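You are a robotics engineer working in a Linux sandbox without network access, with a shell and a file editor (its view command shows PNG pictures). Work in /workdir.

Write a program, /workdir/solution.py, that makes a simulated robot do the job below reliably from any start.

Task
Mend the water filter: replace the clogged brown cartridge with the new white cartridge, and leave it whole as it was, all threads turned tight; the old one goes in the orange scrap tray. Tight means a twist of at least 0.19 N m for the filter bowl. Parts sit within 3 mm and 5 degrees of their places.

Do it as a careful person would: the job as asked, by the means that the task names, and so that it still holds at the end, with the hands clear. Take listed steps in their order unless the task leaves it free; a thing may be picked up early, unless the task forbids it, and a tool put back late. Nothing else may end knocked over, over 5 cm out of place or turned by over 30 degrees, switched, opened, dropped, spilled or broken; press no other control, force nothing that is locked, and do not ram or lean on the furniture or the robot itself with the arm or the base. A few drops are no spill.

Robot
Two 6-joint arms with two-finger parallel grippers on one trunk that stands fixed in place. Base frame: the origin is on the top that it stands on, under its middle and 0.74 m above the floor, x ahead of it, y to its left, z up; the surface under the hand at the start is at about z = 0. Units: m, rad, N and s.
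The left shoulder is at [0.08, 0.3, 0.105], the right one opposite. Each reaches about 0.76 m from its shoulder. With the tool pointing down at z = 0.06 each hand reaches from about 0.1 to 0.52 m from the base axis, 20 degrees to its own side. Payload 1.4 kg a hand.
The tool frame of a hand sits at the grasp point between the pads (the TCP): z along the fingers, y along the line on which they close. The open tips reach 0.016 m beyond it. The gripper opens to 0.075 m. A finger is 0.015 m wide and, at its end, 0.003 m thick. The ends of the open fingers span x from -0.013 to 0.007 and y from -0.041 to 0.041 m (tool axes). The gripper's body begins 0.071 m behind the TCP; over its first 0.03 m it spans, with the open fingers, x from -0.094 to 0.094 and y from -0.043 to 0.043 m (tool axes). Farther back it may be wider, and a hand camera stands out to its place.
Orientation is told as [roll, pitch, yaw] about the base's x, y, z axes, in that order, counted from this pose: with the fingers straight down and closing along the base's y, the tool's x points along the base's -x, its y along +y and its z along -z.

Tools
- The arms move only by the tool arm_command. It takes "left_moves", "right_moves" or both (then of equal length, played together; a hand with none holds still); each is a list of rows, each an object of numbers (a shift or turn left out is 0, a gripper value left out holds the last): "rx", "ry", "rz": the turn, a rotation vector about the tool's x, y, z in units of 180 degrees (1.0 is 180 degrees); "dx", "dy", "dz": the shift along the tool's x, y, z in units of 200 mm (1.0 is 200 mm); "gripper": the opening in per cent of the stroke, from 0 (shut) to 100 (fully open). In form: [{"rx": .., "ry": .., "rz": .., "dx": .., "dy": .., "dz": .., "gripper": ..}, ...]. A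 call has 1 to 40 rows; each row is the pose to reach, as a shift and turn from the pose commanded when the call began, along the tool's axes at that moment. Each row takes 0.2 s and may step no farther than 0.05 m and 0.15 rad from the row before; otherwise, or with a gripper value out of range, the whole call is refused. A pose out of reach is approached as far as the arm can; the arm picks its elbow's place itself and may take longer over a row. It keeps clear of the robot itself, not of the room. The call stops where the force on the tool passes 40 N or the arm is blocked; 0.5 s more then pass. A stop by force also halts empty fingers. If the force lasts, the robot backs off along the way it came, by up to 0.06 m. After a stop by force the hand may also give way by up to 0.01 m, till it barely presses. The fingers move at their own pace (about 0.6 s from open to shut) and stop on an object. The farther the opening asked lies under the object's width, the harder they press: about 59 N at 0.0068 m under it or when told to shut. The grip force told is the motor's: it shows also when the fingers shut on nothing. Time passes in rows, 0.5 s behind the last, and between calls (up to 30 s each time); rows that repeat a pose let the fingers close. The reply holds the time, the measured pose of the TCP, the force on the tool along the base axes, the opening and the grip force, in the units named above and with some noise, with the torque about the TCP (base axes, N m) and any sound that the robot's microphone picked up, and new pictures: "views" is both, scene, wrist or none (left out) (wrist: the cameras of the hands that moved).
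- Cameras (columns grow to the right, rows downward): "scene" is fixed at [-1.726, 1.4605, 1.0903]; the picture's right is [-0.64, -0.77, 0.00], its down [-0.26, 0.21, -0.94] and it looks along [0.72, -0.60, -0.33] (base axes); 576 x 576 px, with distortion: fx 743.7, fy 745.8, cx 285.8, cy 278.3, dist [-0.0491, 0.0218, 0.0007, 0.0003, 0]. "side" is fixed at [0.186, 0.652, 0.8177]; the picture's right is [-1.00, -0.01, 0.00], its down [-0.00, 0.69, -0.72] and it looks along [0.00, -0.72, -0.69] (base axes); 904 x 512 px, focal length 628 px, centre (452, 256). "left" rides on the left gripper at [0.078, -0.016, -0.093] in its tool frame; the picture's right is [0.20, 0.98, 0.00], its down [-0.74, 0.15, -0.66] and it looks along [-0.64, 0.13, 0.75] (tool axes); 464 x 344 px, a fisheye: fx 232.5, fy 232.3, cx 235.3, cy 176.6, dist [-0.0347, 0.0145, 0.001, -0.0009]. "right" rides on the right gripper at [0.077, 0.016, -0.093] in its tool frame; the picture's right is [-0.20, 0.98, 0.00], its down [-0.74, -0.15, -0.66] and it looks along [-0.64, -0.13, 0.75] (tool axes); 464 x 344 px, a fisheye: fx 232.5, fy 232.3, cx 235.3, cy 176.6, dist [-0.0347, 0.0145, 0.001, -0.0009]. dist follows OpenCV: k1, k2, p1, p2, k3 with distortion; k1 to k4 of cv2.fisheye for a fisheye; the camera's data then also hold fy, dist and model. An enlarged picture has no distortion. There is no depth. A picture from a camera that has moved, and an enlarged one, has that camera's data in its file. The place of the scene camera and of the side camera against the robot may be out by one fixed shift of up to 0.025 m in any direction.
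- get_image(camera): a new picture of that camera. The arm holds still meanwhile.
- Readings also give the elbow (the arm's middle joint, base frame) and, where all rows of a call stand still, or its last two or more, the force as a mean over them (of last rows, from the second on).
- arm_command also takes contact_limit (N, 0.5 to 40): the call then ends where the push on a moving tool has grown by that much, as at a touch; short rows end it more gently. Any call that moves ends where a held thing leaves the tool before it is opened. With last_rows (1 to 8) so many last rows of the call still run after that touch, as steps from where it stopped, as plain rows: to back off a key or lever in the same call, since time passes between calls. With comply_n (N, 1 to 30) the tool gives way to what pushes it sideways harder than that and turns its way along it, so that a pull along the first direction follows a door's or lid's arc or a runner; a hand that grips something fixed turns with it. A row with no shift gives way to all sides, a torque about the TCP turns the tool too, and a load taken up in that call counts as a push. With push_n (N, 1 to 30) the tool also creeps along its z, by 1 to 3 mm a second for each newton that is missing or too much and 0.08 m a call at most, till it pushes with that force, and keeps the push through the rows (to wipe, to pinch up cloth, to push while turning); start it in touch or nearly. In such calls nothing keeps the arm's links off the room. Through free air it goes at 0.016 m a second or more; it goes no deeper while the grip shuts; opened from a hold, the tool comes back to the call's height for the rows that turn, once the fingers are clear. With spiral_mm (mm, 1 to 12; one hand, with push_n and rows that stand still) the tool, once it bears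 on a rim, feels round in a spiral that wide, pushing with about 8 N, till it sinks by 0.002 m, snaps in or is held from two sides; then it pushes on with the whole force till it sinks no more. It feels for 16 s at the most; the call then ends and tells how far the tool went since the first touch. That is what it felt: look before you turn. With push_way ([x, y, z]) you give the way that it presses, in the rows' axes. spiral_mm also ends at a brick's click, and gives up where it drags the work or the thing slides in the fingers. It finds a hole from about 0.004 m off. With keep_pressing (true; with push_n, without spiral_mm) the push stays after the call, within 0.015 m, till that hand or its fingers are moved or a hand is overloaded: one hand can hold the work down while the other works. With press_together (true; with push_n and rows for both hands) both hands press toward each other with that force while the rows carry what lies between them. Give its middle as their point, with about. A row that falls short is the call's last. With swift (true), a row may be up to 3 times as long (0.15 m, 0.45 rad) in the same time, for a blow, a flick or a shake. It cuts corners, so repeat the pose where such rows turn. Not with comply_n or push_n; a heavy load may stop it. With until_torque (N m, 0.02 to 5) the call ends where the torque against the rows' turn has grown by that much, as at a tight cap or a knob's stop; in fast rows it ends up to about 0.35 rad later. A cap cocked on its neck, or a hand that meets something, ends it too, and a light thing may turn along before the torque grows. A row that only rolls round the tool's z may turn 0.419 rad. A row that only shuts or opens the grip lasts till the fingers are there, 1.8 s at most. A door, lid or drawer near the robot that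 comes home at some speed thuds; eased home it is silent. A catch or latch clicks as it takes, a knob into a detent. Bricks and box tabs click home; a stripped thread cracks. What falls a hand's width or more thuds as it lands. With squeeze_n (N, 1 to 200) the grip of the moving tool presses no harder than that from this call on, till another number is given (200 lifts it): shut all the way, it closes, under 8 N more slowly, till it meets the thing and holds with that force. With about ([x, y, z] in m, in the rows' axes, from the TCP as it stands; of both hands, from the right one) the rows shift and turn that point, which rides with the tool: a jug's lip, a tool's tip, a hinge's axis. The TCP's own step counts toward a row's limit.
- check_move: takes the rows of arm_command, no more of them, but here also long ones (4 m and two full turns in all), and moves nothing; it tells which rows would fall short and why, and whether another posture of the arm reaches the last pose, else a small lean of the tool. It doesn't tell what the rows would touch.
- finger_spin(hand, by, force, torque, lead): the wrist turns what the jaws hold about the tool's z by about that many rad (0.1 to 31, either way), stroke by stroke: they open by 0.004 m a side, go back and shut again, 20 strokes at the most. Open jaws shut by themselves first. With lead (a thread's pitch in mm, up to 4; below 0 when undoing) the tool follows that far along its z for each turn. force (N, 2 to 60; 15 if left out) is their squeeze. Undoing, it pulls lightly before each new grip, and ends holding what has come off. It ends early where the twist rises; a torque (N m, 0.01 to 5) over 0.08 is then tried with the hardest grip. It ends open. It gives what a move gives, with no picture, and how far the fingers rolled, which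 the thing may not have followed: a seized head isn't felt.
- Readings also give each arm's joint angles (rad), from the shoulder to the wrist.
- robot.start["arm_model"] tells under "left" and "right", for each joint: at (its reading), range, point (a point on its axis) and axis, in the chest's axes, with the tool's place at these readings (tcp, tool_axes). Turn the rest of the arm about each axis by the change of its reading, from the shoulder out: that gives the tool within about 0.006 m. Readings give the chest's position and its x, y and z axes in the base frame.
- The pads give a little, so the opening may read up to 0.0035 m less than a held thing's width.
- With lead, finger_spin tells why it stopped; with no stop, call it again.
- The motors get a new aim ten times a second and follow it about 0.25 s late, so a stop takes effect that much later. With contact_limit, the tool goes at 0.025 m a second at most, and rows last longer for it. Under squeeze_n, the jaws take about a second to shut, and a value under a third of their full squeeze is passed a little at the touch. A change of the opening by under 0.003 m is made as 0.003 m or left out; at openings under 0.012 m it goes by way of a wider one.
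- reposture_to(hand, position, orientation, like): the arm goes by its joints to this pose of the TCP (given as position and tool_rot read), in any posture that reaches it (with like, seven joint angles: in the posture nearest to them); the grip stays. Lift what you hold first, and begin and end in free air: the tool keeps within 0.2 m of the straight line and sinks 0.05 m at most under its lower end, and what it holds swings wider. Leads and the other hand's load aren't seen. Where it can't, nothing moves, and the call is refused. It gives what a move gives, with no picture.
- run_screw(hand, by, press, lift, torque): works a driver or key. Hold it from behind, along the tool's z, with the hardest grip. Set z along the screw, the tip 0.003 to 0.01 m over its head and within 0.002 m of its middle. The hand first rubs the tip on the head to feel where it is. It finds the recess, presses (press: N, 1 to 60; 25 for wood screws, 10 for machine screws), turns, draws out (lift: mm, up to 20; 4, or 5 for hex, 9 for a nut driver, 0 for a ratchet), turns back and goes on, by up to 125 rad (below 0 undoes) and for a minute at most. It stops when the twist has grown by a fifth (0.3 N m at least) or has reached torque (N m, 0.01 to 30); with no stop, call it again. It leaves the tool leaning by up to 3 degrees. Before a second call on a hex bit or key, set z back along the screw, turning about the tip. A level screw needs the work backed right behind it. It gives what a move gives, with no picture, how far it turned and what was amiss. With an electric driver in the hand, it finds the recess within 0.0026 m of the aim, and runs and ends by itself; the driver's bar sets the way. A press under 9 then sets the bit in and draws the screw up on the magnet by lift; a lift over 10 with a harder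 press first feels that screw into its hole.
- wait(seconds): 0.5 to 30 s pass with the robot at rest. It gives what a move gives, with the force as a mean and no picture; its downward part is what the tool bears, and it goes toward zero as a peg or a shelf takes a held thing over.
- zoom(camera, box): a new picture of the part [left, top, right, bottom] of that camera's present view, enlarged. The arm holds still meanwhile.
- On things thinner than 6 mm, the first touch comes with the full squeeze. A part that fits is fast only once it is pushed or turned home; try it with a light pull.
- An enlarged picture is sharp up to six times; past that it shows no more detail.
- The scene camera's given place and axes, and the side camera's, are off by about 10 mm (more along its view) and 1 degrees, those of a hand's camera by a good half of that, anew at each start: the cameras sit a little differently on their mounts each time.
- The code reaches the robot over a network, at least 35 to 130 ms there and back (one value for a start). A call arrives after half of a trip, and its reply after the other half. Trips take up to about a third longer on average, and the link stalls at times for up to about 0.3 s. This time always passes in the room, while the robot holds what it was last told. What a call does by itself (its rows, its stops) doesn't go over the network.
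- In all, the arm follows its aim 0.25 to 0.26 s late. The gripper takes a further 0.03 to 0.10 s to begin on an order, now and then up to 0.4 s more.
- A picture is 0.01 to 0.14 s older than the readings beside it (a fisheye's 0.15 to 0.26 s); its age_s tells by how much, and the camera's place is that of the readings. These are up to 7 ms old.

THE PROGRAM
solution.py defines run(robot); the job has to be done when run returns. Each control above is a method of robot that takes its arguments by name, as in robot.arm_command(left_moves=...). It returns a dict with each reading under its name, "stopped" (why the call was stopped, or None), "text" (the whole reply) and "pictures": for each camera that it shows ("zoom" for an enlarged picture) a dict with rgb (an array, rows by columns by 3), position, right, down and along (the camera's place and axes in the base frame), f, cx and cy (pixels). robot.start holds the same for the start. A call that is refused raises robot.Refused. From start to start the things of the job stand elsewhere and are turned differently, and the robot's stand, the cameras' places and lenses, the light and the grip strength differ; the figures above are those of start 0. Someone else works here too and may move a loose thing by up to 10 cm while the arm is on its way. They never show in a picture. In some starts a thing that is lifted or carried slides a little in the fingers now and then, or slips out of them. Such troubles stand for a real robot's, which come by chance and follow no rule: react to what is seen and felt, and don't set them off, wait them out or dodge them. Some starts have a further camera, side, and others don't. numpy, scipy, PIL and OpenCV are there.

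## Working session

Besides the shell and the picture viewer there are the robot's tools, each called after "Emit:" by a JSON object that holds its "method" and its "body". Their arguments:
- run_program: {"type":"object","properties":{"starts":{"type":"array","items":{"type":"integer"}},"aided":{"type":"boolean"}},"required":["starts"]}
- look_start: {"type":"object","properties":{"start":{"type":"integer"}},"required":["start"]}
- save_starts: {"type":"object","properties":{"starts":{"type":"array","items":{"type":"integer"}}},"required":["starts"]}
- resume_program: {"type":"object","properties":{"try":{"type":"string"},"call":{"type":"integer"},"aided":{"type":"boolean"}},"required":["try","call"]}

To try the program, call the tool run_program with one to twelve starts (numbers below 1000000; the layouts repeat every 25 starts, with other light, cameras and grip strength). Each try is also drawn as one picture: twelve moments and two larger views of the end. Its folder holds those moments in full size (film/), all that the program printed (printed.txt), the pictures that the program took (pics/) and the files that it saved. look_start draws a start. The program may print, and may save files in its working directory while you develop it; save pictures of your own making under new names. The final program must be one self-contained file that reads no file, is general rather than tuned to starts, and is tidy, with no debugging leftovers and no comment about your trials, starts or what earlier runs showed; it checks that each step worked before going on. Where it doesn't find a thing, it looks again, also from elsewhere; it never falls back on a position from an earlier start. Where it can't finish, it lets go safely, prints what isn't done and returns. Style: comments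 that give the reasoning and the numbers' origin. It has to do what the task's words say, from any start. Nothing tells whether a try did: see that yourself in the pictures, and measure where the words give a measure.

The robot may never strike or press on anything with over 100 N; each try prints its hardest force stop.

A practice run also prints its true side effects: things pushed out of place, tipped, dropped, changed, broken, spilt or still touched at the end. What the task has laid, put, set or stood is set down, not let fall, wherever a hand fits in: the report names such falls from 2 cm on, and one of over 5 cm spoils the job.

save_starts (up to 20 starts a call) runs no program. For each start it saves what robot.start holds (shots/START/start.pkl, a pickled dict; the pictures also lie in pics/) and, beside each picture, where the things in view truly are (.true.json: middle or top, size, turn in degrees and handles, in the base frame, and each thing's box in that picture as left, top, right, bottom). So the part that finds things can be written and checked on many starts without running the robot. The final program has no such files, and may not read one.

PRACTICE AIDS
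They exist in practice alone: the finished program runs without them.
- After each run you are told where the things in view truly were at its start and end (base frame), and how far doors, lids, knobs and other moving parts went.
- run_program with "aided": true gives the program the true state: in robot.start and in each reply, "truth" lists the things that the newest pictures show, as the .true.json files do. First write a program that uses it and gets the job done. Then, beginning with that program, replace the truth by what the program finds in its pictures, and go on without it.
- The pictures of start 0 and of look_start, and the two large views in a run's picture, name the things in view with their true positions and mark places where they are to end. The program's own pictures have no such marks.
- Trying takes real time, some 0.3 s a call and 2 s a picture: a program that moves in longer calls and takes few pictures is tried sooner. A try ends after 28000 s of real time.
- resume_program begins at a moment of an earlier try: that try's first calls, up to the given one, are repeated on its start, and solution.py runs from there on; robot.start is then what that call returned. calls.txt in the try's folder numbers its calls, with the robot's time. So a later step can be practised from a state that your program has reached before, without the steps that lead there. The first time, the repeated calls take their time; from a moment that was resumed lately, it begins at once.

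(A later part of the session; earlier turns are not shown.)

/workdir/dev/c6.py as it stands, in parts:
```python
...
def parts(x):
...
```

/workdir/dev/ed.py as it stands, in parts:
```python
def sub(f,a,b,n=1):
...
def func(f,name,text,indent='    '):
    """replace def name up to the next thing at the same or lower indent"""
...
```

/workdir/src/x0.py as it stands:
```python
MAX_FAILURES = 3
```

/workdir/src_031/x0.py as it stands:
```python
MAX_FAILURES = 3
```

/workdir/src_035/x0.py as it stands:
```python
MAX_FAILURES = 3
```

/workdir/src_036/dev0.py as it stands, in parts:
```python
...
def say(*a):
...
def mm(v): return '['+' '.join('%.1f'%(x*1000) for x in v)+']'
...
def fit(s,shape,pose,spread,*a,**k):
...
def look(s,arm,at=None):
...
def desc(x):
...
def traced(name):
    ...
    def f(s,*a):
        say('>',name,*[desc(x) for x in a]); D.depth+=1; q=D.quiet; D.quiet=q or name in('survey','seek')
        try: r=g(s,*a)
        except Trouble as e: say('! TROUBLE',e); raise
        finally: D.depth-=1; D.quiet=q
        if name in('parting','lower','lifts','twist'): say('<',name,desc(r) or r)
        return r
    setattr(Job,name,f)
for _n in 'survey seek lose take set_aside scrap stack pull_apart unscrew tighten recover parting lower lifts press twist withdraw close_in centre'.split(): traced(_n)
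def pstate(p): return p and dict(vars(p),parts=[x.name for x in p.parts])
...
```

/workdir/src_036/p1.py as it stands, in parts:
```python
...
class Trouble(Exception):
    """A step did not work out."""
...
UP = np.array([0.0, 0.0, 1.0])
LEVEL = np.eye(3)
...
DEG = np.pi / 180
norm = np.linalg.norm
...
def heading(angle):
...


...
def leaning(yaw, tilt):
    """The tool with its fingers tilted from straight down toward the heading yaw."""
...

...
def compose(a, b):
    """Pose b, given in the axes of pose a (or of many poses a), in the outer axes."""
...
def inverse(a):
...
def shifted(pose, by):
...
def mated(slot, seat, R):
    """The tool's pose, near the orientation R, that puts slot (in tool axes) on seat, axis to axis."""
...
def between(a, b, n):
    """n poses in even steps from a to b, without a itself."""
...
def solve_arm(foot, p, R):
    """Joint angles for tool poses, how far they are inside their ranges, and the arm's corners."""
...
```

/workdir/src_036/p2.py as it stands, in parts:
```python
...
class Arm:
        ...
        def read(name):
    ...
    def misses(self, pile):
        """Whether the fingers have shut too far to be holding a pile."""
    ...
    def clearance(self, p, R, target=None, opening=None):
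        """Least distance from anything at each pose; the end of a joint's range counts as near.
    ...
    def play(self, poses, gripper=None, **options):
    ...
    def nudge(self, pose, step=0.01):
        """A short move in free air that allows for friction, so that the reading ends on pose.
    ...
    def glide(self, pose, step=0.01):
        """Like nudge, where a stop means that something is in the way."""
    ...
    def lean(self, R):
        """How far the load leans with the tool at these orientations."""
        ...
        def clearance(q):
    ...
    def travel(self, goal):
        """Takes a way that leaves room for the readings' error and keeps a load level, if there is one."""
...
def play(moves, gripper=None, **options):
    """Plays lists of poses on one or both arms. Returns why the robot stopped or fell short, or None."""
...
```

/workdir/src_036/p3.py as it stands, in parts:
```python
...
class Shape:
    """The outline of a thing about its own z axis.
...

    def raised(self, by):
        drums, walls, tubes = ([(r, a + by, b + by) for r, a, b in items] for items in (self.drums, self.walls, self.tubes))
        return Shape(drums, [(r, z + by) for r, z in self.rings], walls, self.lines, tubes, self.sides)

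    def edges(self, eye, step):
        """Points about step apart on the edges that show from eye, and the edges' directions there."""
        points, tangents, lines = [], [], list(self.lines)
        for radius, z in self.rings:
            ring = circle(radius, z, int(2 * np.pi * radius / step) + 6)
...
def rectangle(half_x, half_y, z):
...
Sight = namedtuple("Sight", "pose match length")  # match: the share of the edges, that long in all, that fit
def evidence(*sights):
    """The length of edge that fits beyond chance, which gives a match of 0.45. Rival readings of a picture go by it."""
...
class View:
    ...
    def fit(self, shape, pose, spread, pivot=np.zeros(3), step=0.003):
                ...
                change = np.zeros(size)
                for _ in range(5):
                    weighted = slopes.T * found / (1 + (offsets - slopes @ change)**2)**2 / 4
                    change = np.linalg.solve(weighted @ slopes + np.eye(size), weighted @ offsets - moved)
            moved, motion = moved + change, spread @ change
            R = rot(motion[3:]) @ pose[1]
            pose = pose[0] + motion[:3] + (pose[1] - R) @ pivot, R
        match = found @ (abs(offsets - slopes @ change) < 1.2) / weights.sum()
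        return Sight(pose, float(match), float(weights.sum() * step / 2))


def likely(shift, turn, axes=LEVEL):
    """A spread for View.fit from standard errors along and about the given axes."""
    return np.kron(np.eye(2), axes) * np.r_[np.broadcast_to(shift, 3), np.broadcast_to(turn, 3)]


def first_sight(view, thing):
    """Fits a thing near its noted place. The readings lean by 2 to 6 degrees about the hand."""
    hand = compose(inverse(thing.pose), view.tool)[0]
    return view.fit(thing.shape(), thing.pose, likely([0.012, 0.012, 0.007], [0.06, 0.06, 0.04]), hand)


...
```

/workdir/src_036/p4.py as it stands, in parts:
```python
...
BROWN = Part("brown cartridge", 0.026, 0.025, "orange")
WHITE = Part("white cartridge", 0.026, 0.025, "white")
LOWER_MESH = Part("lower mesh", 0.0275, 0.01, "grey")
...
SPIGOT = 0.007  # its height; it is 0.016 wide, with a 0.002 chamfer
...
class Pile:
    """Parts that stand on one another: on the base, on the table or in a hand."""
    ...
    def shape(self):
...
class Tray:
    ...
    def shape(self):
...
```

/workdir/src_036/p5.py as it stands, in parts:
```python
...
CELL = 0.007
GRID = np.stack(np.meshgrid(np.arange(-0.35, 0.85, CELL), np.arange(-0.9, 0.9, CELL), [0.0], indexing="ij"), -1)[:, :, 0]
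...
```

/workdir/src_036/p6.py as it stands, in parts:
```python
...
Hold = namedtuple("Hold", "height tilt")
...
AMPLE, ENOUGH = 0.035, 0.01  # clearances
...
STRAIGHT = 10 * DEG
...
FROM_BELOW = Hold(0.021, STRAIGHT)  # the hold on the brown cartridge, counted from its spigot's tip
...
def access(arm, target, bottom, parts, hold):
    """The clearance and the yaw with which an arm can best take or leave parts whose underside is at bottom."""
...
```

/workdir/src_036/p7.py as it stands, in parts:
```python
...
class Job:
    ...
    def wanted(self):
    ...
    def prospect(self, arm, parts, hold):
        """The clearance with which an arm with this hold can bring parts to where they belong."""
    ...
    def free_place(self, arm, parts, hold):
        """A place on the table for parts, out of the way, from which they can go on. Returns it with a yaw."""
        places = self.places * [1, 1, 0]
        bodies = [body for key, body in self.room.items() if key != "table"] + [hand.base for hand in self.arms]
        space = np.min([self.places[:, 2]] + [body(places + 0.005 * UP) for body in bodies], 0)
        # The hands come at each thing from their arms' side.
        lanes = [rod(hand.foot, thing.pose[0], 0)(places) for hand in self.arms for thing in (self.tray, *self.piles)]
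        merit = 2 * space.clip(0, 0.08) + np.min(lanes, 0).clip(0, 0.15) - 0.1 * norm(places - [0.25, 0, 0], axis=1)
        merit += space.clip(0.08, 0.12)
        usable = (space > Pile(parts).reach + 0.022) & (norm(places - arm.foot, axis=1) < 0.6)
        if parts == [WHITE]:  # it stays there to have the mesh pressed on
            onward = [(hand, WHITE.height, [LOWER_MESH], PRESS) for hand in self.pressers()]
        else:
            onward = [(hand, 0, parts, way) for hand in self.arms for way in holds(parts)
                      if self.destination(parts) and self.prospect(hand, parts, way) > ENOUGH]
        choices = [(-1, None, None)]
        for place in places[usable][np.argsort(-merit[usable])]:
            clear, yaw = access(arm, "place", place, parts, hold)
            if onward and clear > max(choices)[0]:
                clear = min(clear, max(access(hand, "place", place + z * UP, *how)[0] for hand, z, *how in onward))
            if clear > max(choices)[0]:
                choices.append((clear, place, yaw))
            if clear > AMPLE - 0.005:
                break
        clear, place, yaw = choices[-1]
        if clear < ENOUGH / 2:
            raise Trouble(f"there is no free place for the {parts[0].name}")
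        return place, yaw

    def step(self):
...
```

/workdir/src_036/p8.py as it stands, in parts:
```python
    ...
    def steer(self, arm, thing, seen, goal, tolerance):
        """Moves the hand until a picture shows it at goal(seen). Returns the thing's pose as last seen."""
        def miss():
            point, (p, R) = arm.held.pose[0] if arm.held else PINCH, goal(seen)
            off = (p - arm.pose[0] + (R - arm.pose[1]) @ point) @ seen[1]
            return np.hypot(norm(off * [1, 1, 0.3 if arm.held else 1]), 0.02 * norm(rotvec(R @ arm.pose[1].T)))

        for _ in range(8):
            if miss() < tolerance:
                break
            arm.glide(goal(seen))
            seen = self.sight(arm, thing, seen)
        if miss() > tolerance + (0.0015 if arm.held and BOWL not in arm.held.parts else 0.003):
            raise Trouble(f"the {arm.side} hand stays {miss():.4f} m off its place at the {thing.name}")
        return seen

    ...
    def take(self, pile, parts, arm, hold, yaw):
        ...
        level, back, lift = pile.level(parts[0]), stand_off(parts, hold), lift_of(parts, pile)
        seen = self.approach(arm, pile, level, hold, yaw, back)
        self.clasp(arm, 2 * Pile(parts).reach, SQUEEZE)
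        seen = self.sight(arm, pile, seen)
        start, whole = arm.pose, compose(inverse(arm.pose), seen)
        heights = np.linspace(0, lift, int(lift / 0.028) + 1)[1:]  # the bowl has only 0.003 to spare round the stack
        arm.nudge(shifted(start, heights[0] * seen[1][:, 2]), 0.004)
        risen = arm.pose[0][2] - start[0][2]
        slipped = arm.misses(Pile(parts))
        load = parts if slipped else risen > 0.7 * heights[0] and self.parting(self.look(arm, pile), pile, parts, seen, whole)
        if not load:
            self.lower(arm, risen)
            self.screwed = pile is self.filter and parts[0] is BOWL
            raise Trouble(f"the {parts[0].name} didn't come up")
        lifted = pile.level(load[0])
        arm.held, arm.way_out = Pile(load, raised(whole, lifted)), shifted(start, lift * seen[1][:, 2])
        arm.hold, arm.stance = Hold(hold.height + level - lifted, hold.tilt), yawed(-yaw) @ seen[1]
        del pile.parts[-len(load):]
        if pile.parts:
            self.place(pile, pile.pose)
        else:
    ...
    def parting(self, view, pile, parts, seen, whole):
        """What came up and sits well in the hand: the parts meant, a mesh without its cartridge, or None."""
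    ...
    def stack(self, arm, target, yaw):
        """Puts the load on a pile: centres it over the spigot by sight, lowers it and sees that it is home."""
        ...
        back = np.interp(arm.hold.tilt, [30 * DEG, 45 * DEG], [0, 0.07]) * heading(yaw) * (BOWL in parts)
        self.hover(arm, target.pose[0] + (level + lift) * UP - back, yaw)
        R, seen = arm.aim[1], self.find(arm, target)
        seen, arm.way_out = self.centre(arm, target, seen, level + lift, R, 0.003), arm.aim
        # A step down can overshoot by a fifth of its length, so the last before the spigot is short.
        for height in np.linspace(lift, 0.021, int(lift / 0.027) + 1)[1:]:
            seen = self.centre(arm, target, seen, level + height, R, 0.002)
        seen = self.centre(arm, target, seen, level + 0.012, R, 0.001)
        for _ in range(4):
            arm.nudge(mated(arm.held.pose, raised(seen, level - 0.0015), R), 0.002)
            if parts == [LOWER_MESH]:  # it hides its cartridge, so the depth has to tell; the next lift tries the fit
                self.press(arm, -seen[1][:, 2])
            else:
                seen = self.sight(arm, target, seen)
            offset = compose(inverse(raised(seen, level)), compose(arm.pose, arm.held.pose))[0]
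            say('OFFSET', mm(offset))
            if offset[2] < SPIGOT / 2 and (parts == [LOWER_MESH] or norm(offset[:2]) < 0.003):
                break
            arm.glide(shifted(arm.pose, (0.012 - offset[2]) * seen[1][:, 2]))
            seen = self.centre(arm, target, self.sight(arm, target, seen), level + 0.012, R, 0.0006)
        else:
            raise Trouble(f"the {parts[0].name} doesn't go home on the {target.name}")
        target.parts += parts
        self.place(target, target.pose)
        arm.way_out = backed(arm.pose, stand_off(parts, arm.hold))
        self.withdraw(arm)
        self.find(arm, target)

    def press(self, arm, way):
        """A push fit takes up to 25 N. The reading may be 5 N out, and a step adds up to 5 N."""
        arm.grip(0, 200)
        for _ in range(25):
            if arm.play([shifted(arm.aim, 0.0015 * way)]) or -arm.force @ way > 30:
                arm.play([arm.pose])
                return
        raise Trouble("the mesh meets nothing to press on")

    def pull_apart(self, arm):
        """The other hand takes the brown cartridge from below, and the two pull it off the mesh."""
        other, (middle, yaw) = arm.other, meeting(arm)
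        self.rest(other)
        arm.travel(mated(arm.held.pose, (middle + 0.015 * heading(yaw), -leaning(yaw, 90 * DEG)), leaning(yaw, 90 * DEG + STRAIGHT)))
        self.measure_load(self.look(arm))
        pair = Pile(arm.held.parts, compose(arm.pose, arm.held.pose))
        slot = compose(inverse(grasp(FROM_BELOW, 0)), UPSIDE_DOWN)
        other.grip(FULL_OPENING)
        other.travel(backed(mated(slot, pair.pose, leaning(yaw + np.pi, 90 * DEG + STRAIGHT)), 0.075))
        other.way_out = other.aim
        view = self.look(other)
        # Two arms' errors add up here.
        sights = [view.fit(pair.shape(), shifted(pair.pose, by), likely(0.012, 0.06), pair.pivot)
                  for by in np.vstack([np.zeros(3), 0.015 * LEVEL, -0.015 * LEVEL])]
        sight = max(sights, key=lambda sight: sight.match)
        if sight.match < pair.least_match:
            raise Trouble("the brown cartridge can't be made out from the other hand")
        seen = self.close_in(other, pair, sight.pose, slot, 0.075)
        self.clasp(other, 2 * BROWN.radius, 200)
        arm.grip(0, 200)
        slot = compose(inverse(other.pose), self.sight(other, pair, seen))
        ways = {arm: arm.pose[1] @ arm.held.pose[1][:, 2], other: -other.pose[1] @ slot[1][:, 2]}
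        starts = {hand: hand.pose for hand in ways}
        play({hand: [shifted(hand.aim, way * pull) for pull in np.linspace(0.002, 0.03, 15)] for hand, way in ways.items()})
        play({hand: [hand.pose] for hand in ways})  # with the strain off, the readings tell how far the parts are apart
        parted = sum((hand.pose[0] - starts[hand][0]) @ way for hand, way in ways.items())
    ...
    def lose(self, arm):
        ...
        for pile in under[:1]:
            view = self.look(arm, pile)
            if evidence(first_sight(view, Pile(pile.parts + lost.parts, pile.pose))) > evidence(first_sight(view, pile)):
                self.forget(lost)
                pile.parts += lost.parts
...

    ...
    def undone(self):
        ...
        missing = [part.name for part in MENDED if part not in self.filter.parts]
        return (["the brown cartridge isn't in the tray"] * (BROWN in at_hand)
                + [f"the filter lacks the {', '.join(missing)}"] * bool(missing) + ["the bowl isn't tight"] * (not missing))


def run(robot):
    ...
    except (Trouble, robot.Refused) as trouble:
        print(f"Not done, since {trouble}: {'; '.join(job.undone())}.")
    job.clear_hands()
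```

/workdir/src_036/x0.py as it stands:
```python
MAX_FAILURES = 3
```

```bash
cd /workdir; cat > /tmp/e.py <<'E'
exec(open('/workdir/dev/ed.py').read())
# --- wide fit
sub('p3.py','''        return Sight(pose, float(match), float(weights.sum() * step / 2))
''','''        return Sight(pose, float(match), float(weights.sum() * step / 2))

    def fit_widely(self, shape, pose, spread, pivot):
        """Stacked drums also fit, less well, about 0.02 from their place. So a middling match is tried from all round."""
        sights = [self.fit(shape, pose, spread, pivot)]
        if sights[0].match < 0.7:
            sights += [self.fit(shape, shifted(pose, by), spread, pivot) for by in 0.018 * np.vstack([LEVEL, -LEVEL])]
        return max(sights, key=evidence)
''')
sub('p3.py',"return view.fit(thing.shape(), thing.pose, likely([0.012, 0.012, 0.007], [0.06, 0.06, 0.04]), hand)","return view.fit_widely(thing.shape(), thing.pose, likely([0.012, 0.012, 0.007], [0.06, 0.06, 0.04]), hand)")
sub('p8.py','''        view = self.look(other)
        # Two arms' errors add up here.
        sights = [view.fit(pair.shape(), shifted(pair.pose, by), likely(0.012, 0.06), pair.pivot)
                  for by in np.vstack([np.zeros(3), 0.015 * LEVEL, -0.015 * LEVEL])]
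        sight = max(sights, key=lambda sight: sight.match)
''','''        sight = self.look(other).fit_widely(pair.shape(), pair.pose, likely(0.012, 0.06), pair.pivot)
''')
sub('p8.py','''        arm.travel(mated(arm.held.pose, (middle + 0.015 * heading(yaw), -leaning(yaw, 90 * DEG)), leaning(yaw, 90 * DEG + STRAIGHT)))
''','''        lying = middle + 0.015 * heading(yaw), leaning(yaw, -90 * DEG)  # with its underside toward the other arm
        arm.travel(mated(arm.held.pose, lying, leaning(yaw, 90 * DEG + STRAIGHT)))
''')
# --- damping
sub('p8.py','''        for _ in range(8):
            if miss() < tolerance:
                break
            arm.glide(goal(seen))
''','''        for attempt in range(8):
            if miss() < tolerance:
                break
            # Where the play in the joints makes the hand overshoot, whole steps would hunt round the goal.
            arm.glide(goal(seen) if attempt < 3 else between(arm.pose, goal(seen), 3)[1])
''')
# --- seating
sub('p8.py','''        for _ in range(4):
            arm.nudge(mated(arm.held.pose, raised(seen, level - 0.0015), R), 0.002)
            if parts == [LOWER_MESH]:  # it hides its cartridge, so the depth has to tell; the next lift tries the fit
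                self.press(arm, -seen[1][:, 2])
            else:
                seen = self.sight(arm, target, seen)
            offset = compose(inverse(raised(seen, level)), compose(arm.pose, arm.held.pose))[0]
            say('OFFSET', mm(offset))
            if offset[2] < SPIGOT / 2 and (parts == [LOWER_MESH] or norm(offset[:2]) < 0.003):
                break
''','''        for allowance in np.linspace(0.002, SPIGOT / 2, 4):  # the height is measured to about 0.001
            seen, offset = self.seat(arm, target, seen, level, R)
            if offset[2] < allowance and (parts == [LOWER_MESH] or norm(offset[:2]) < 0.003):
                break
''')
sub('p8.py','''    def press(self, arm, way):''','''    def seat(self, arm, target, seen, level, R):
        """Goes down until the load rests. Returns the pile as last seen, and how far the load is off its seat."""
        for _ in range(3):
            arm.nudge(mated(arm.held.pose, raised(seen, level - 0.0015), R), 0.002)
            if arm.held.parts == [LOWER_MESH]:  # it hides its cartridge, so the depth has to tell
                self.press(arm, -seen[1][:, 2])
            else:
                seen = self.sight(arm, target, seen)
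            offset = compose(inverse(raised(seen, level)), compose(arm.pose, arm.held.pose))[0]
            if not 0.001 < offset[2] < SPIGOT / 2:  # it is home, or stands on the spigot
                break
        return seen, offset

    def press(self, arm, way):''')
# --- tidy
func('p3.py','raised','''
    def raised(self, by):
        drums, walls, tubes = ([(radius, bottom + by, top + by) for radius, bottom, top in items]
                               for items in (self.drums, self.walls, self.tubes))
        return Shape(drums, [(radius, z + by) for radius, z in self.rings], walls,
                     [(a + by * UP, b + by * UP) for a, b in self.lines], tubes,
                     [(a + by * UP, b + by * UP, height) for a, b, height in self.sides])
''')
sub('p7.py','''        choices = [(-1, None, None)]
        for place in places[usable][np.argsort(-merit[usable])]:
            clear, yaw = access(arm, "place", place, parts, hold)
            if onward and clear > max(choices)[0]:
                clear = min(clear, max(access(hand, "place", place + z * UP, *how)[0] for hand, z, *how in onward))
            if clear > max(choices)[0]:
                choices.append((clear, place, yaw))
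            if clear > AMPLE - 0.005:
                break
        clear, place, yaw = choices[-1]
        if clear < ENOUGH / 2:
            raise Trouble(f"there is no free place for the {parts[0].name}")
        return place, yaw
''','''        best, choice = ENOUGH / 2, None
        for place in places[usable][np.argsort(-merit[usable])]:
            clear, yaw = access(arm, "place", place, parts, hold)
            if onward and clear > best:
                clear = min(clear, max(access(hand, "place", place + z * UP, *how)[0] for hand, z, *how in onward))
            if clear > best:
                best, choice = clear, (place, yaw)
            if best > AMPLE - 0.005:
                break
        if not choice:
            raise Trouble(f"there is no free place for the {parts[0].name}")
        return choice
''')
sub('dev0.py',"        if name in('parting','lower','lifts','twist'): say('<',name,desc(r) or r)\n","        if name in('parting','lower','lifts','twist'): say('<',name,desc(r) or r)\n        if name=='seat': say('OFFSET',mm(r[1]))\n")
sub('dev0.py',"withdraw close_in centre'","withdraw close_in centre seat'")
E
python3 /tmp/e.py; ./d.sh x0.py; cat src/p?.py | awk 'length>120{print NR": "length": "$0}'
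```

```text
325: 121:             last = min(turn, turn * (1 - 2 * np.pi / (norm(turn) + 1e-9)), key=lambda v: norm(v - last) + 1e-6 * norm(v))
390: 124:         spread = solve_arm(self.foot, p, R)[0][(self.clearance(p, R) > 0.025) & (self.lean(R) < steepest)][:60 * (seed + 1)]
419: 125:         q = np.vstack([np.linspace(nodes[i], nodes[j], int(length[i, j] / 0.004) + 2)[1:] for i, j in zip(chain, chain[1:])])
525: 121:         for k, (radius, bottom, top) in enumerate(self.drums + self.tubes):  # shrunk a little, not to hide its own edges
528: 127:             caps = np.sort([(bottom + 1e-4 - points[:, 2]) / way[:, 2], (top - 1e-4 - points[:, 2]) / way[:, 2]], 0).clip(0, 1)
675: 122:         """Stacked drums also fit, less well, about 0.02 from their place. So a middling match is tried from all round."""
844: 125:         around = np.vstack([np.linspace([-0.2, -0.115, 0], [0.2, -0.115, 0], 9), rectangle(0.235, 0.015, 0) - [0, 0.085, 0]])
858: 121: GRID = np.stack(np.meshgrid(np.arange(-0.35, 0.85, CELL), np.arange(-0.9, 0.9, CELL), [0.0], indexing="ij"), -1)[:, :, 0]
990: 126:         return [Hold(height, tilt * DEG) for height, tilt in ((0.075, 30), (0.07, 37), (0.065, 45), (0.058, 52), (0.047, 60))]
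1053: 123:     grid = np.array(list(itertools.product(np.arange(0.12, 0.3, 0.04), (0, -0.05, 0.05), (0.25, 0.3, 0.35), (0, -20, 20))))
1136: 122:         self.room["unseen"] = lambda X: np.maximum(X[..., 2] - 0.27, 0.2 - norm(X[..., None, :2] - feet, axis=-1).min(-1))
1268: 121:         able = [arm for arm in self.arms if BROWN not in parts or self.prospect(arm.other, [BROWN], FROM_BELOW) > ENOUGH]
1278: 121:         return self.filter if parts[0] is self.wanted() and parts != [WHITE] and BROWN not in self.filter.parts else None
1422: 126:         load = parts if slipped else risen > 0.7 * heights[0] and self.parting(self.look(arm, pile), pile, parts, seen, whole)
1586: 124:         play({hand: [shifted(hand.aim, way * pull) for pull in np.linspace(0.002, 0.03, 15)] for hand, way in ways.items()})
1623: 121:             seen = self.steer(arm, self.filter, self.sight(arm, self.filter, seen), lambda at: mated(slot, at, R), 0.003)
1707: 121:             if evidence(first_sight(view, Pile(pile.parts + lost.parts, pile.pose))) > evidence(first_sight(view, pile)):
1751: 124:                 + [f"the filter lacks the {', '.join(missing)}"] * bool(missing) + ["the bowl isn't tight"] * (not missing))
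```

```bash
cd /workdir; cat > /tmp/e.py <<'E'
exec(open('/workdir/dev/ed.py').read())
sub('p2.py','''            last = min(turn, turn * (1 - 2 * np.pi / (norm(turn) + 1e-9)), key=lambda v: norm(v - last) + 1e-6 * norm(v))
''','''            long_way = turn * (1 - 2 * np.pi / (norm(turn) + 1e-9))
            last = min(turn, long_way, key=lambda v: norm(v - last) + 1e-6 * norm(v))
''')
sub('p2.py','''        spread = solve_arm(self.foot, p, R)[0][(self.clearance(p, R) > 0.025) & (self.lean(R) < steepest)][:60 * (seed + 1)]
''','''        free = (self.clearance(p, R) > 0.025) & (self.lean(R) < steepest)
        spread = solve_arm(self.foot, p, R)[0][free][:60 * (seed + 1)]
''')
sub('p2.py','''        q = np.vstack([np.linspace(nodes[i], nodes[j], int(length[i, j] / 0.004) + 2)[1:] for i, j in zip(chain, chain[1:])])
''','''        q = np.vstack([np.linspace(nodes[i], nodes[j], int(length[i, j] / 0.004) + 2)[1:]
                       for i, j in zip(chain, chain[1:])])
''')
sub('p3.py','''        for k, (radius, bottom, top) in enumerate(self.drums + self.tubes):  # shrunk a little, not to hide its own edges
''','''        for k, (radius, bottom, top) in enumerate(self.drums + self.tubes):  # each shrunk, not to hide its own edges
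''')
sub('p3.py','''            caps = np.sort([(bottom + 1e-4 - points[:, 2]) / way[:, 2], (top - 1e-4 - points[:, 2]) / way[:, 2]], 0).clip(0, 1)
''','''            caps = np.sort([(z - points[:, 2]) / way[:, 2] for z in (bottom + 1e-4, top - 1e-4)], 0).clip(0, 1)
''')
sub('p3.py','"""Stacked drums also fit, less well, about 0.02 from their place. So a middling match is tried from all round."""','"""Drums also fit, less well, about 0.02 from their place. So a middling match is tried from all round."""')
sub('p4.py','''        around = np.vstack([np.linspace([-0.2, -0.115, 0], [0.2, -0.115, 0], 9), rectangle(0.235, 0.015, 0) - [0, 0.085, 0]])
        return [("print", face, 0.6), ("wood", around, 0.4)]
''','''        before, beside = np.linspace([-0.2, -0.115, 0], [0.2, -0.115, 0], 9), rectangle(0.235, 0.015, 0) - [0, 0.085, 0]
        return [("print", face, 0.6), ("wood", np.vstack([before, beside]), 0.4)]
''')
sub('p5.py','''GRID = np.stack(np.meshgrid(np.arange(-0.35, 0.85, CELL), np.arange(-0.9, 0.9, CELL), [0.0], indexing="ij"), -1)[:, :, 0]
''','''GRID = np.moveaxis(np.mgrid[-0.35:0.85:CELL, -0.9:0.9:CELL, 0:1], 0, -1)[:, :, 0]  # points on the table
''')
sub('p6.py','''        return [Hold(height, tilt * DEG) for height, tilt in ((0.075, 30), (0.07, 37), (0.065, 45), (0.058, 52), (0.047, 60))]
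''','''        ways = (0.075, 30), (0.07, 37), (0.065, 45), (0.058, 52), (0.047, 60)
        return [Hold(height, tilt * DEG) for height, tilt in ways]
''')
sub('p6.py','''    grid = np.array(list(itertools.product(np.arange(0.12, 0.3, 0.04), (0, -0.05, 0.05), (0.25, 0.3, 0.35), (0, -20, 20))))
''','''    xs, ys, zs, turns = np.arange(0.12, 0.3, 0.04), (0, -0.05, 0.05), (0.25, 0.3, 0.35), (0, -20, 20)
    grid = np.array(list(itertools.product(xs, ys, zs, turns)))
''')
sub('p7.py','''        self.room["unseen"] = lambda X: np.maximum(X[..., 2] - 0.27, 0.2 - norm(X[..., None, :2] - feet, axis=-1).min(-1))
''','''        # Until the table is known, anything may stand on it that is as tall as the leaflet.
        self.room["unseen"] = lambda X: np.maximum(X[..., 2] - 0.27,
                                                   0.2 - norm(X[..., None, :2] - feet, axis=-1).min(-1))
''')
sub('p7.py','''        able = [arm for arm in self.arms if BROWN not in parts or self.prospect(arm.other, [BROWN], FROM_BELOW) > ENOUGH]
''','''        able = [arm for arm in self.arms
                if BROWN not in parts or self.prospect(arm.other, [BROWN], FROM_BELOW) > ENOUGH]
''')
sub('p7.py','''        return self.filter if parts[0] is self.wanted() and parts != [WHITE] and BROWN not in self.filter.parts else None
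''','''        due = parts[0] is self.wanted() and parts != [WHITE] and BROWN not in self.filter.parts
        return self.filter if due else None
''')
sub('p8.py','''        slipped = arm.misses(Pile(parts))
        load = parts if slipped else risen > 0.7 * heights[0] and self.parting(self.look(arm, pile), pile, parts, seen, whole)
''','''        slipped = arm.misses(Pile(parts))
        load = parts if slipped else None
        if not slipped and risen > 0.7 * heights[0]:
            load = self.parting(self.look(arm, pile), pile, parts, seen, whole)
''')
sub('p8.py','''        starts = {hand: hand.pose for hand in ways}
        play({hand: [shifted(hand.aim, way * pull) for pull in np.linspace(0.002, 0.03, 15)] for hand, way in ways.items()})
''','''        starts, pulls = {hand: hand.pose for hand in ways}, np.linspace(0.002, 0.03, 15)
        play({hand: [shifted(hand.aim, way * pull) for pull in pulls] for hand, way in ways.items()})
''')
sub('p8.py','''            seen = self.steer(arm, self.filter, self.sight(arm, self.filter, seen), lambda at: mated(slot, at, R), 0.003)
''','''            seen = self.sight(arm, self.filter, seen)
            seen = self.steer(arm, self.filter, seen, lambda at: mated(slot, at, R), 0.003)
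''')
sub('p8.py','''            view = self.look(arm, pile)
            if evidence(first_sight(view, Pile(pile.parts + lost.parts, pile.pose))) > evidence(first_sight(view, pile)):
''','''            view, both = self.look(arm, pile), Pile(pile.parts + lost.parts, pile.pose)
            if evidence(first_sight(view, both)) > evidence(first_sight(view, pile)):
''')
sub('p8.py','''        return (["the brown cartridge isn't in the tray"] * (BROWN in at_hand)
                + [f"the filter lacks the {', '.join(missing)}"] * bool(missing) + ["the bowl isn't tight"] * (not missing))
''','''        state = f"the filter lacks the {', '.join(missing)}" if missing else "the bowl isn't tight"
        return state + "; the brown cartridge isn't in the tray" * (BROWN in at_hand)
''')
sub('p8.py',"{'; '.join(job.undone())}","{job.undone()}")
E
python3 /tmp/e.py; ./d.sh x0.py; cat src/p?.py | awk 'length>120{print NR": "length": "$0}'; python3 - <<'E'
import numpy as np,sys
sys.path.insert(0,'/workdir'); import solution as s
G=np.stack(np.meshgrid(np.arange(-0.35, 0.85, s.CELL), np.arange(-0.9, 0.9, s.CELL), [0.0], indexing="ij"), -1)[:, :, 0]
print(G.shape,s.GRID.shape,abs(G-s.GRID).max(),s.GRID.flags['C_CONTIGUOUS'],G.flags['C_CONTIGUOUS'])
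E
cat dev/all.sh
```

```text
(172, 258, 3) (172, 258, 3) 1.7763568394002505e-15 False True
cd /workdir; ./b.sh p1.py p2.py p3.py p4.py p5.py p6.py p7.py p8.py; a=${1:-0}; (python3 dev/m1.py $(seq $a $((a+12))) > /tmp/a.txt 2>&1 &  python3 dev/m1.py $(seq $((a+13)) $((a+24))) > /tmp/b.txt 2>&1; wait); cat /tmp/a.txt /tmp/b.txt | sed 's/ take//g; s/aside//g' | cut -c1-320
```

```bash
cd /workdir; cat > /tmp/e.py <<'E'
exec(open('/workdir/dev/ed.py').read())
sub('p5.py','''GRID = np.moveaxis(np.mgrid[-0.35:0.85:CELL, -0.9:0.9:CELL, 0:1], 0, -1)[:, :, 0]  # points on the table
''','''GRID = np.array([[[x, y, 0] for y in np.arange(-0.9, 0.9, CELL)] for x in np.arange(-0.35, 0.85, CELL)])  # the table
''')
E
python3 /tmp/e.py; sh dev/all.sh 0 | cut -c1-200; ./d.sh x0.py
```

```text
Traceback (most recent call last):
  File "/workdir/dev/m1.py", line 52, in <module>
    if j.step(): break
       ~~~~~~^^
  File "solution.py", line 1335, in step
    return self.unscrew() if self.screwed else self.fetch(parts)
           ~~~~~~~~~~~~^^
  File "solution.py", line 1663, in unscrew
    for arm, seen, angle in self.strokes(1):
                            ~~~~~~~~~~~~^^^
  File "solution.py", line 1619, in strokes
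    seen = self.approach(arm, self.filter, self.filter.level(BOWL), hold, yaw + angle * (way < 0), 0.06)
  File "solution.py", line 1404, in approach
    seen = self.find(arm, pile, np.clip(arm.clearance(*goal, pile, FULL_OPENING), ENOUGH, 0.025))
  File "solution.py", line 1204, in find
    sight = first_sight(view, thing)
  File "solution.py", line 693, in first_sight
    return view.fit_widely(thing.shape(), thing.pose, likely([0.012, 0.012, 0.007], [0.06, 0.06, 0.04]), hand)
           ^^^^^^^^^^^^^^^
AttributeError: 'V' object has no attribute 'fit_widely'
Traceback (most recent call last):
  File "/workdir/dev/m1.py", line 52, in <module>
    if j.step(): break
       ~~~~~~^^
  File "solution.py", line 1335, in step
    return self.unscrew() if self.screwed else self.fetch(parts)
           ~~~~~~~~~~~~^^
  File "solution.py", line 1663, in unscrew
    for arm, seen, angle in self.strokes(1):
                            ~~~~~~~~~~~~^^^
  File "solution.py", line 1619, in strokes
    seen = self.approach(arm, self.filter, self.filter.level(BOWL), hold, yaw + angle * (way < 0), 0.06)
  File "solution.py", line 1404, in approach
    seen = self.find(arm, pile, np.clip(arm.clearance(*goal, pile, FULL_OPENING), ENOUGH, 0.025))
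  File "solution.py", line 1204, in find
    sight = first_sight(view, thing)
  File "solution.py", line 693, in first_sight
    return view.fit_widely(thing.shape(), thing.pose, likely([0.012, 0.012, 0.007], [0.06, 0.06, 0.04]), hand)
           ^^^^^^^^^^^^^^^
AttributeError: 'V' object has no attribute 'fit_widely'
```

```bash
cd /workdir; cat dev/m1.py
```

```text
# logic test: perfect robot, stubbed perception
exec(open('/workdir/dev/off.py').read()); exec(compile(open('/workdir/solution.py').read(),'solution.py','exec'))
import traceback
say=mm=lambda *a:0
class V:
    def __init__(s,arm): s.arm=arm; s.tool=arm.pose; s.screens=[]; s.eye=arm.pose[0]
    def fit(s,shape,pose,*a): return Sight(pose,0.9,0.3)
class J(Job):
    def look(s,arm,at=None): return V(arm)
    def survey(s):
        T=truth(s.n); play({a:rise(a) for a in s.arms})
        for k,th in (('filter',s.filter),('white',s.piles[1]),('tray',s.tray),('leaflet',s.leaflet)): s.place(th,(T[k][0],yawed(T[k][1])))
        s.room['wall']=wall_behind(s.filter.pose,s.leaflet.pose)
        G=GRID[::4,::4].reshape(-1,3); w=np.min([G[:,0]+.06,.59-G[:,0],.54-abs(G[:,1])],0)
        if s.n%25 in(1,2): w=np.min([G[:,0]+.06,(.344-G[:,0]*.82-G[:,1]*.72),G[:,1]+.56],0)
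        for a in s.arms: w=np.minimum(w,a.base(G)-.005)
        for k,b in s.room.items():
            if k!='table': w=np.minimum(w,b(G+.003*UP)-.012)
        s.places=G+w[:,None]*UP
        if s.n>=25:
            g=np.random.default_rng(s.n)
            for th in (s.filter,s.piles[1],s.tray,s.leaflet): s.place(th,shifted(th.pose,g.normal(0,.008,3)*[1,1,0]))
            th=(s.piles[1],s.tray)[g.integers(2)]; p0=th.pose
            for _ in range(200):
                p=shifted(p0,heading(np.array(g.uniform(0,6.3)))*g.uniform(.03,.1))
                if min([b(p[0]+.005*UP) for k,b in s.room.items() if k is not th and k!='table']+[a.base(p[0]) for a in s.arms])>th.reach+.03 and p[0][0]>0: s.place(th,p); s.log.append('moved %s(%.2f,%.2f)'%(th.name[:5],*p[0][:2])); break
        for a in s.arms: s.rest(a)
    def clasp(s,arm,width,squeeze): s.robot.W[arm.side]=width; Job.clasp(s,arm,width,squeeze)
    def parting(s,view,pile,parts,seen,whole): return parts
    def take(s,pile,parts,arm,hold,yaw):
        s.want=parts[0]; s.log.append('%s take %s t%d'%(arm.side[0],parts[0].name[:5],round(hold.tilt/DEG))); Job.take(s,pile,parts,arm,hold,yaw)
    def set_aside(s,arm): Job.set_aside(s,arm); s.log.append('aside(%.2f,%.2f)'%tuple(s.piles[-1].pose[0][:2]))
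    def lower(s,arm,depth): d=depth-.02 if depth>.04 else .015; arm.play(arm.line(shifted(arm.aim,-d*UP))); return d
    def lifts(s,arm,seen): return s.filter.loose>=THREAD
    def press(s,arm,way): pass
    def tighten(s):
        for k,(arm,seen,angle) in enumerate(s.strokes(-1)):
            s.turn(arm,seen,angle,.06)
            if k==2: break
        s.log.append('%s tight %d'%(arm.side[0],angle/DEG)); s.withdraw(arm)
class M(Mock):
    W={}
    def arm_command(s,**kw):
        Mock.arm_command(s,**kw)
        for k in s.G: s.G[k]=max(s.G[k],s.W.get(k,0)) if s.G[k]<.01 else s.G[k]
        return s.reply()
for n in map(int,sys.argv[1:]):
    m=M(n%25); j=J(m); j.n=n; j.log=[]; t0=time.time()
    try:
        j.survey()
        for _ in range(25):
            if j.step(): break
        for a in j.arms: j.rest(a)
        print(n,'OK' if j.filter.parts==MENDED else 'BAD',round(m.t),m.calls,round(time.time()-t0),'; '.join(j.log),flush=True)
    except Trouble as e: print(n,'TROUBLE',e,'; '.join(j.log),[f.name for f in traceback.extract_tb(e.__traceback__)][2:],flush=True)
```

```bash
cd /workdir; sed -i 's/    def fit(s,shape,pose,\*a): return Sight(pose,0.9,0.3)/&\n    fit_widely=fit/' dev/m1.py; sh dev/all.sh 0 | cut -c1-120; ./d.sh x0.py
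```

```text
0 OK 514 243 16 l bowl t52; (0.29,0.05); l resin t30; (0.41,0.16); r white t0; (0.15,0.08); r brown t10; (0.15,-0.00); l
1 OK 417 214 10 r bowl t37; (0.52,-0.42); r resin t30; (0.57,-0.28); r brown t10; r white t10; r resin t30; r bowl t45; 
2 OK 422 215 9 r bowl t37; (0.52,-0.20); r resin t30; (0.24,-0.17); r brown t10; r white t25; r resin t30; r bowl t37; r
3 OK 516 289 14 r bowl t60; (0.46,-0.12); r resin t42; (0.41,-0.31); l white t25; (0.18,0.44); l brown t10; l white t10;
4 OK 488 276 5 r bowl t45; (0.46,-0.20); r resin t30; (0.29,-0.40); l brown t10; l white t10; r resin t30; r bowl t45; r
5 OK 518 289 31 r bowl t45; (0.27,-0.31); r resin t30; (0.43,-0.34); l white t25; (0.32,0.42); l brown t10; l white t10;
6 OK 451 214 7 l bowl t37; (0.27,0.25); l resin t30; (0.35,0.39); l brown t10; r white t36; l resin t30; l bowl t37; l t
7 OK 527 293 11 l bowl t37; (0.27,0.22); l resin t30; (0.43,0.22); r white t10; (0.18,0.11); l brown t10; r white t25; l
8 OK 484 275 7 r bowl t45; (0.46,-0.14); r resin t30; (0.41,-0.37); l brown t10; l white t10; r resin t30; r bowl t45; r
9 OK 487 277 12 r bowl t60; (0.41,-0.03); r resin t42; (0.43,-0.20); l brown t10; l white t10; r resin t42; r bowl t52; 
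10 OK 495 278 14 r bowl t45; (0.38,-0.31); r resin t30; (0.49,-0.42); l brown t10; l white t10; r resin t30; r bowl t45;
11 OK 514 289 9 r bowl t45; (0.27,-0.28); r resin t30; (0.43,-0.31); l white t25; (0.24,0.39); l brown t10; l white t10;
12 OK 519 289 9 r bowl t45; (0.38,-0.31); r resin t30; (0.49,-0.42); r white t25; (0.32,0.14); l brown t10; l white t10;
13 OK 473 226 11 l bowl t37; (0.32,0.36); l resin t30; (0.46,0.42); r white t0; (0.13,-0.12); l brown t10; l white t10; 
14 OK 514 244 17 l bowl t52; (0.27,0.14); l resin t30; (0.43,0.19); r white t25; (0.15,0.02); r brown t10; (0.10,0.11); 
15 OK 514 289 13 r bowl t45; (0.38,-0.14); r resin t30; (0.38,-0.31); l white t0; (0.21,0.42); l brown t10; l white t10;
16 OK 499 287 9 l bowl t37; (0.27,0.14); l resin t30; (0.41,0.22); l white t36; (0.35,0.39); l brown t10; l white t25; l
17 OK 542 295 22 l bowl t37; (0.29,0.30); l resin t30; (0.46,0.30); r white t0; (0.15,0.11); l brown t10; r white t10; l
18 OK 495 228 50 l bowl t37; (0.24,0.42); l resin t30; (0.41,0.44); r white t0; (0.15,-0.12); l brown t10; r white t10; 
19 OK 521 289 28 r bowl t60; (0.35,-0.28); r resin t42; (0.35,-0.45); l white t36; (0.24,0.44); l brown t10; l white t10
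20 OK 491 277 12 r bowl t60; (0.46,-0.12); r resin t42; (0.41,-0.31); l brown t10; l white t10; r resin t42; r bowl t52;
21 OK 511 289 8 r bowl t45; (0.38,-0.12); r resin t30; (0.41,-0.28); l white t25; (0.21,0.39); l brown t10; l white t10;
22 OK 491 277 14 r bowl t60; (0.38,-0.20); r resin t42; (0.38,-0.37); l brown t10; l white t10; r resin t42; r bowl t52;
23 OK 500 278 9 r bowl t45; (0.46,-0.23); r resin t30; (0.38,-0.40); l brown t10; r white t25; r resin t30; r bowl t45; 
24 OK 484 276 6 r bowl t45; (0.41,-0.12); r resin t30; (0.38,-0.31); l brown t10; l white t10; r resin t30; r bowl t45; 
```

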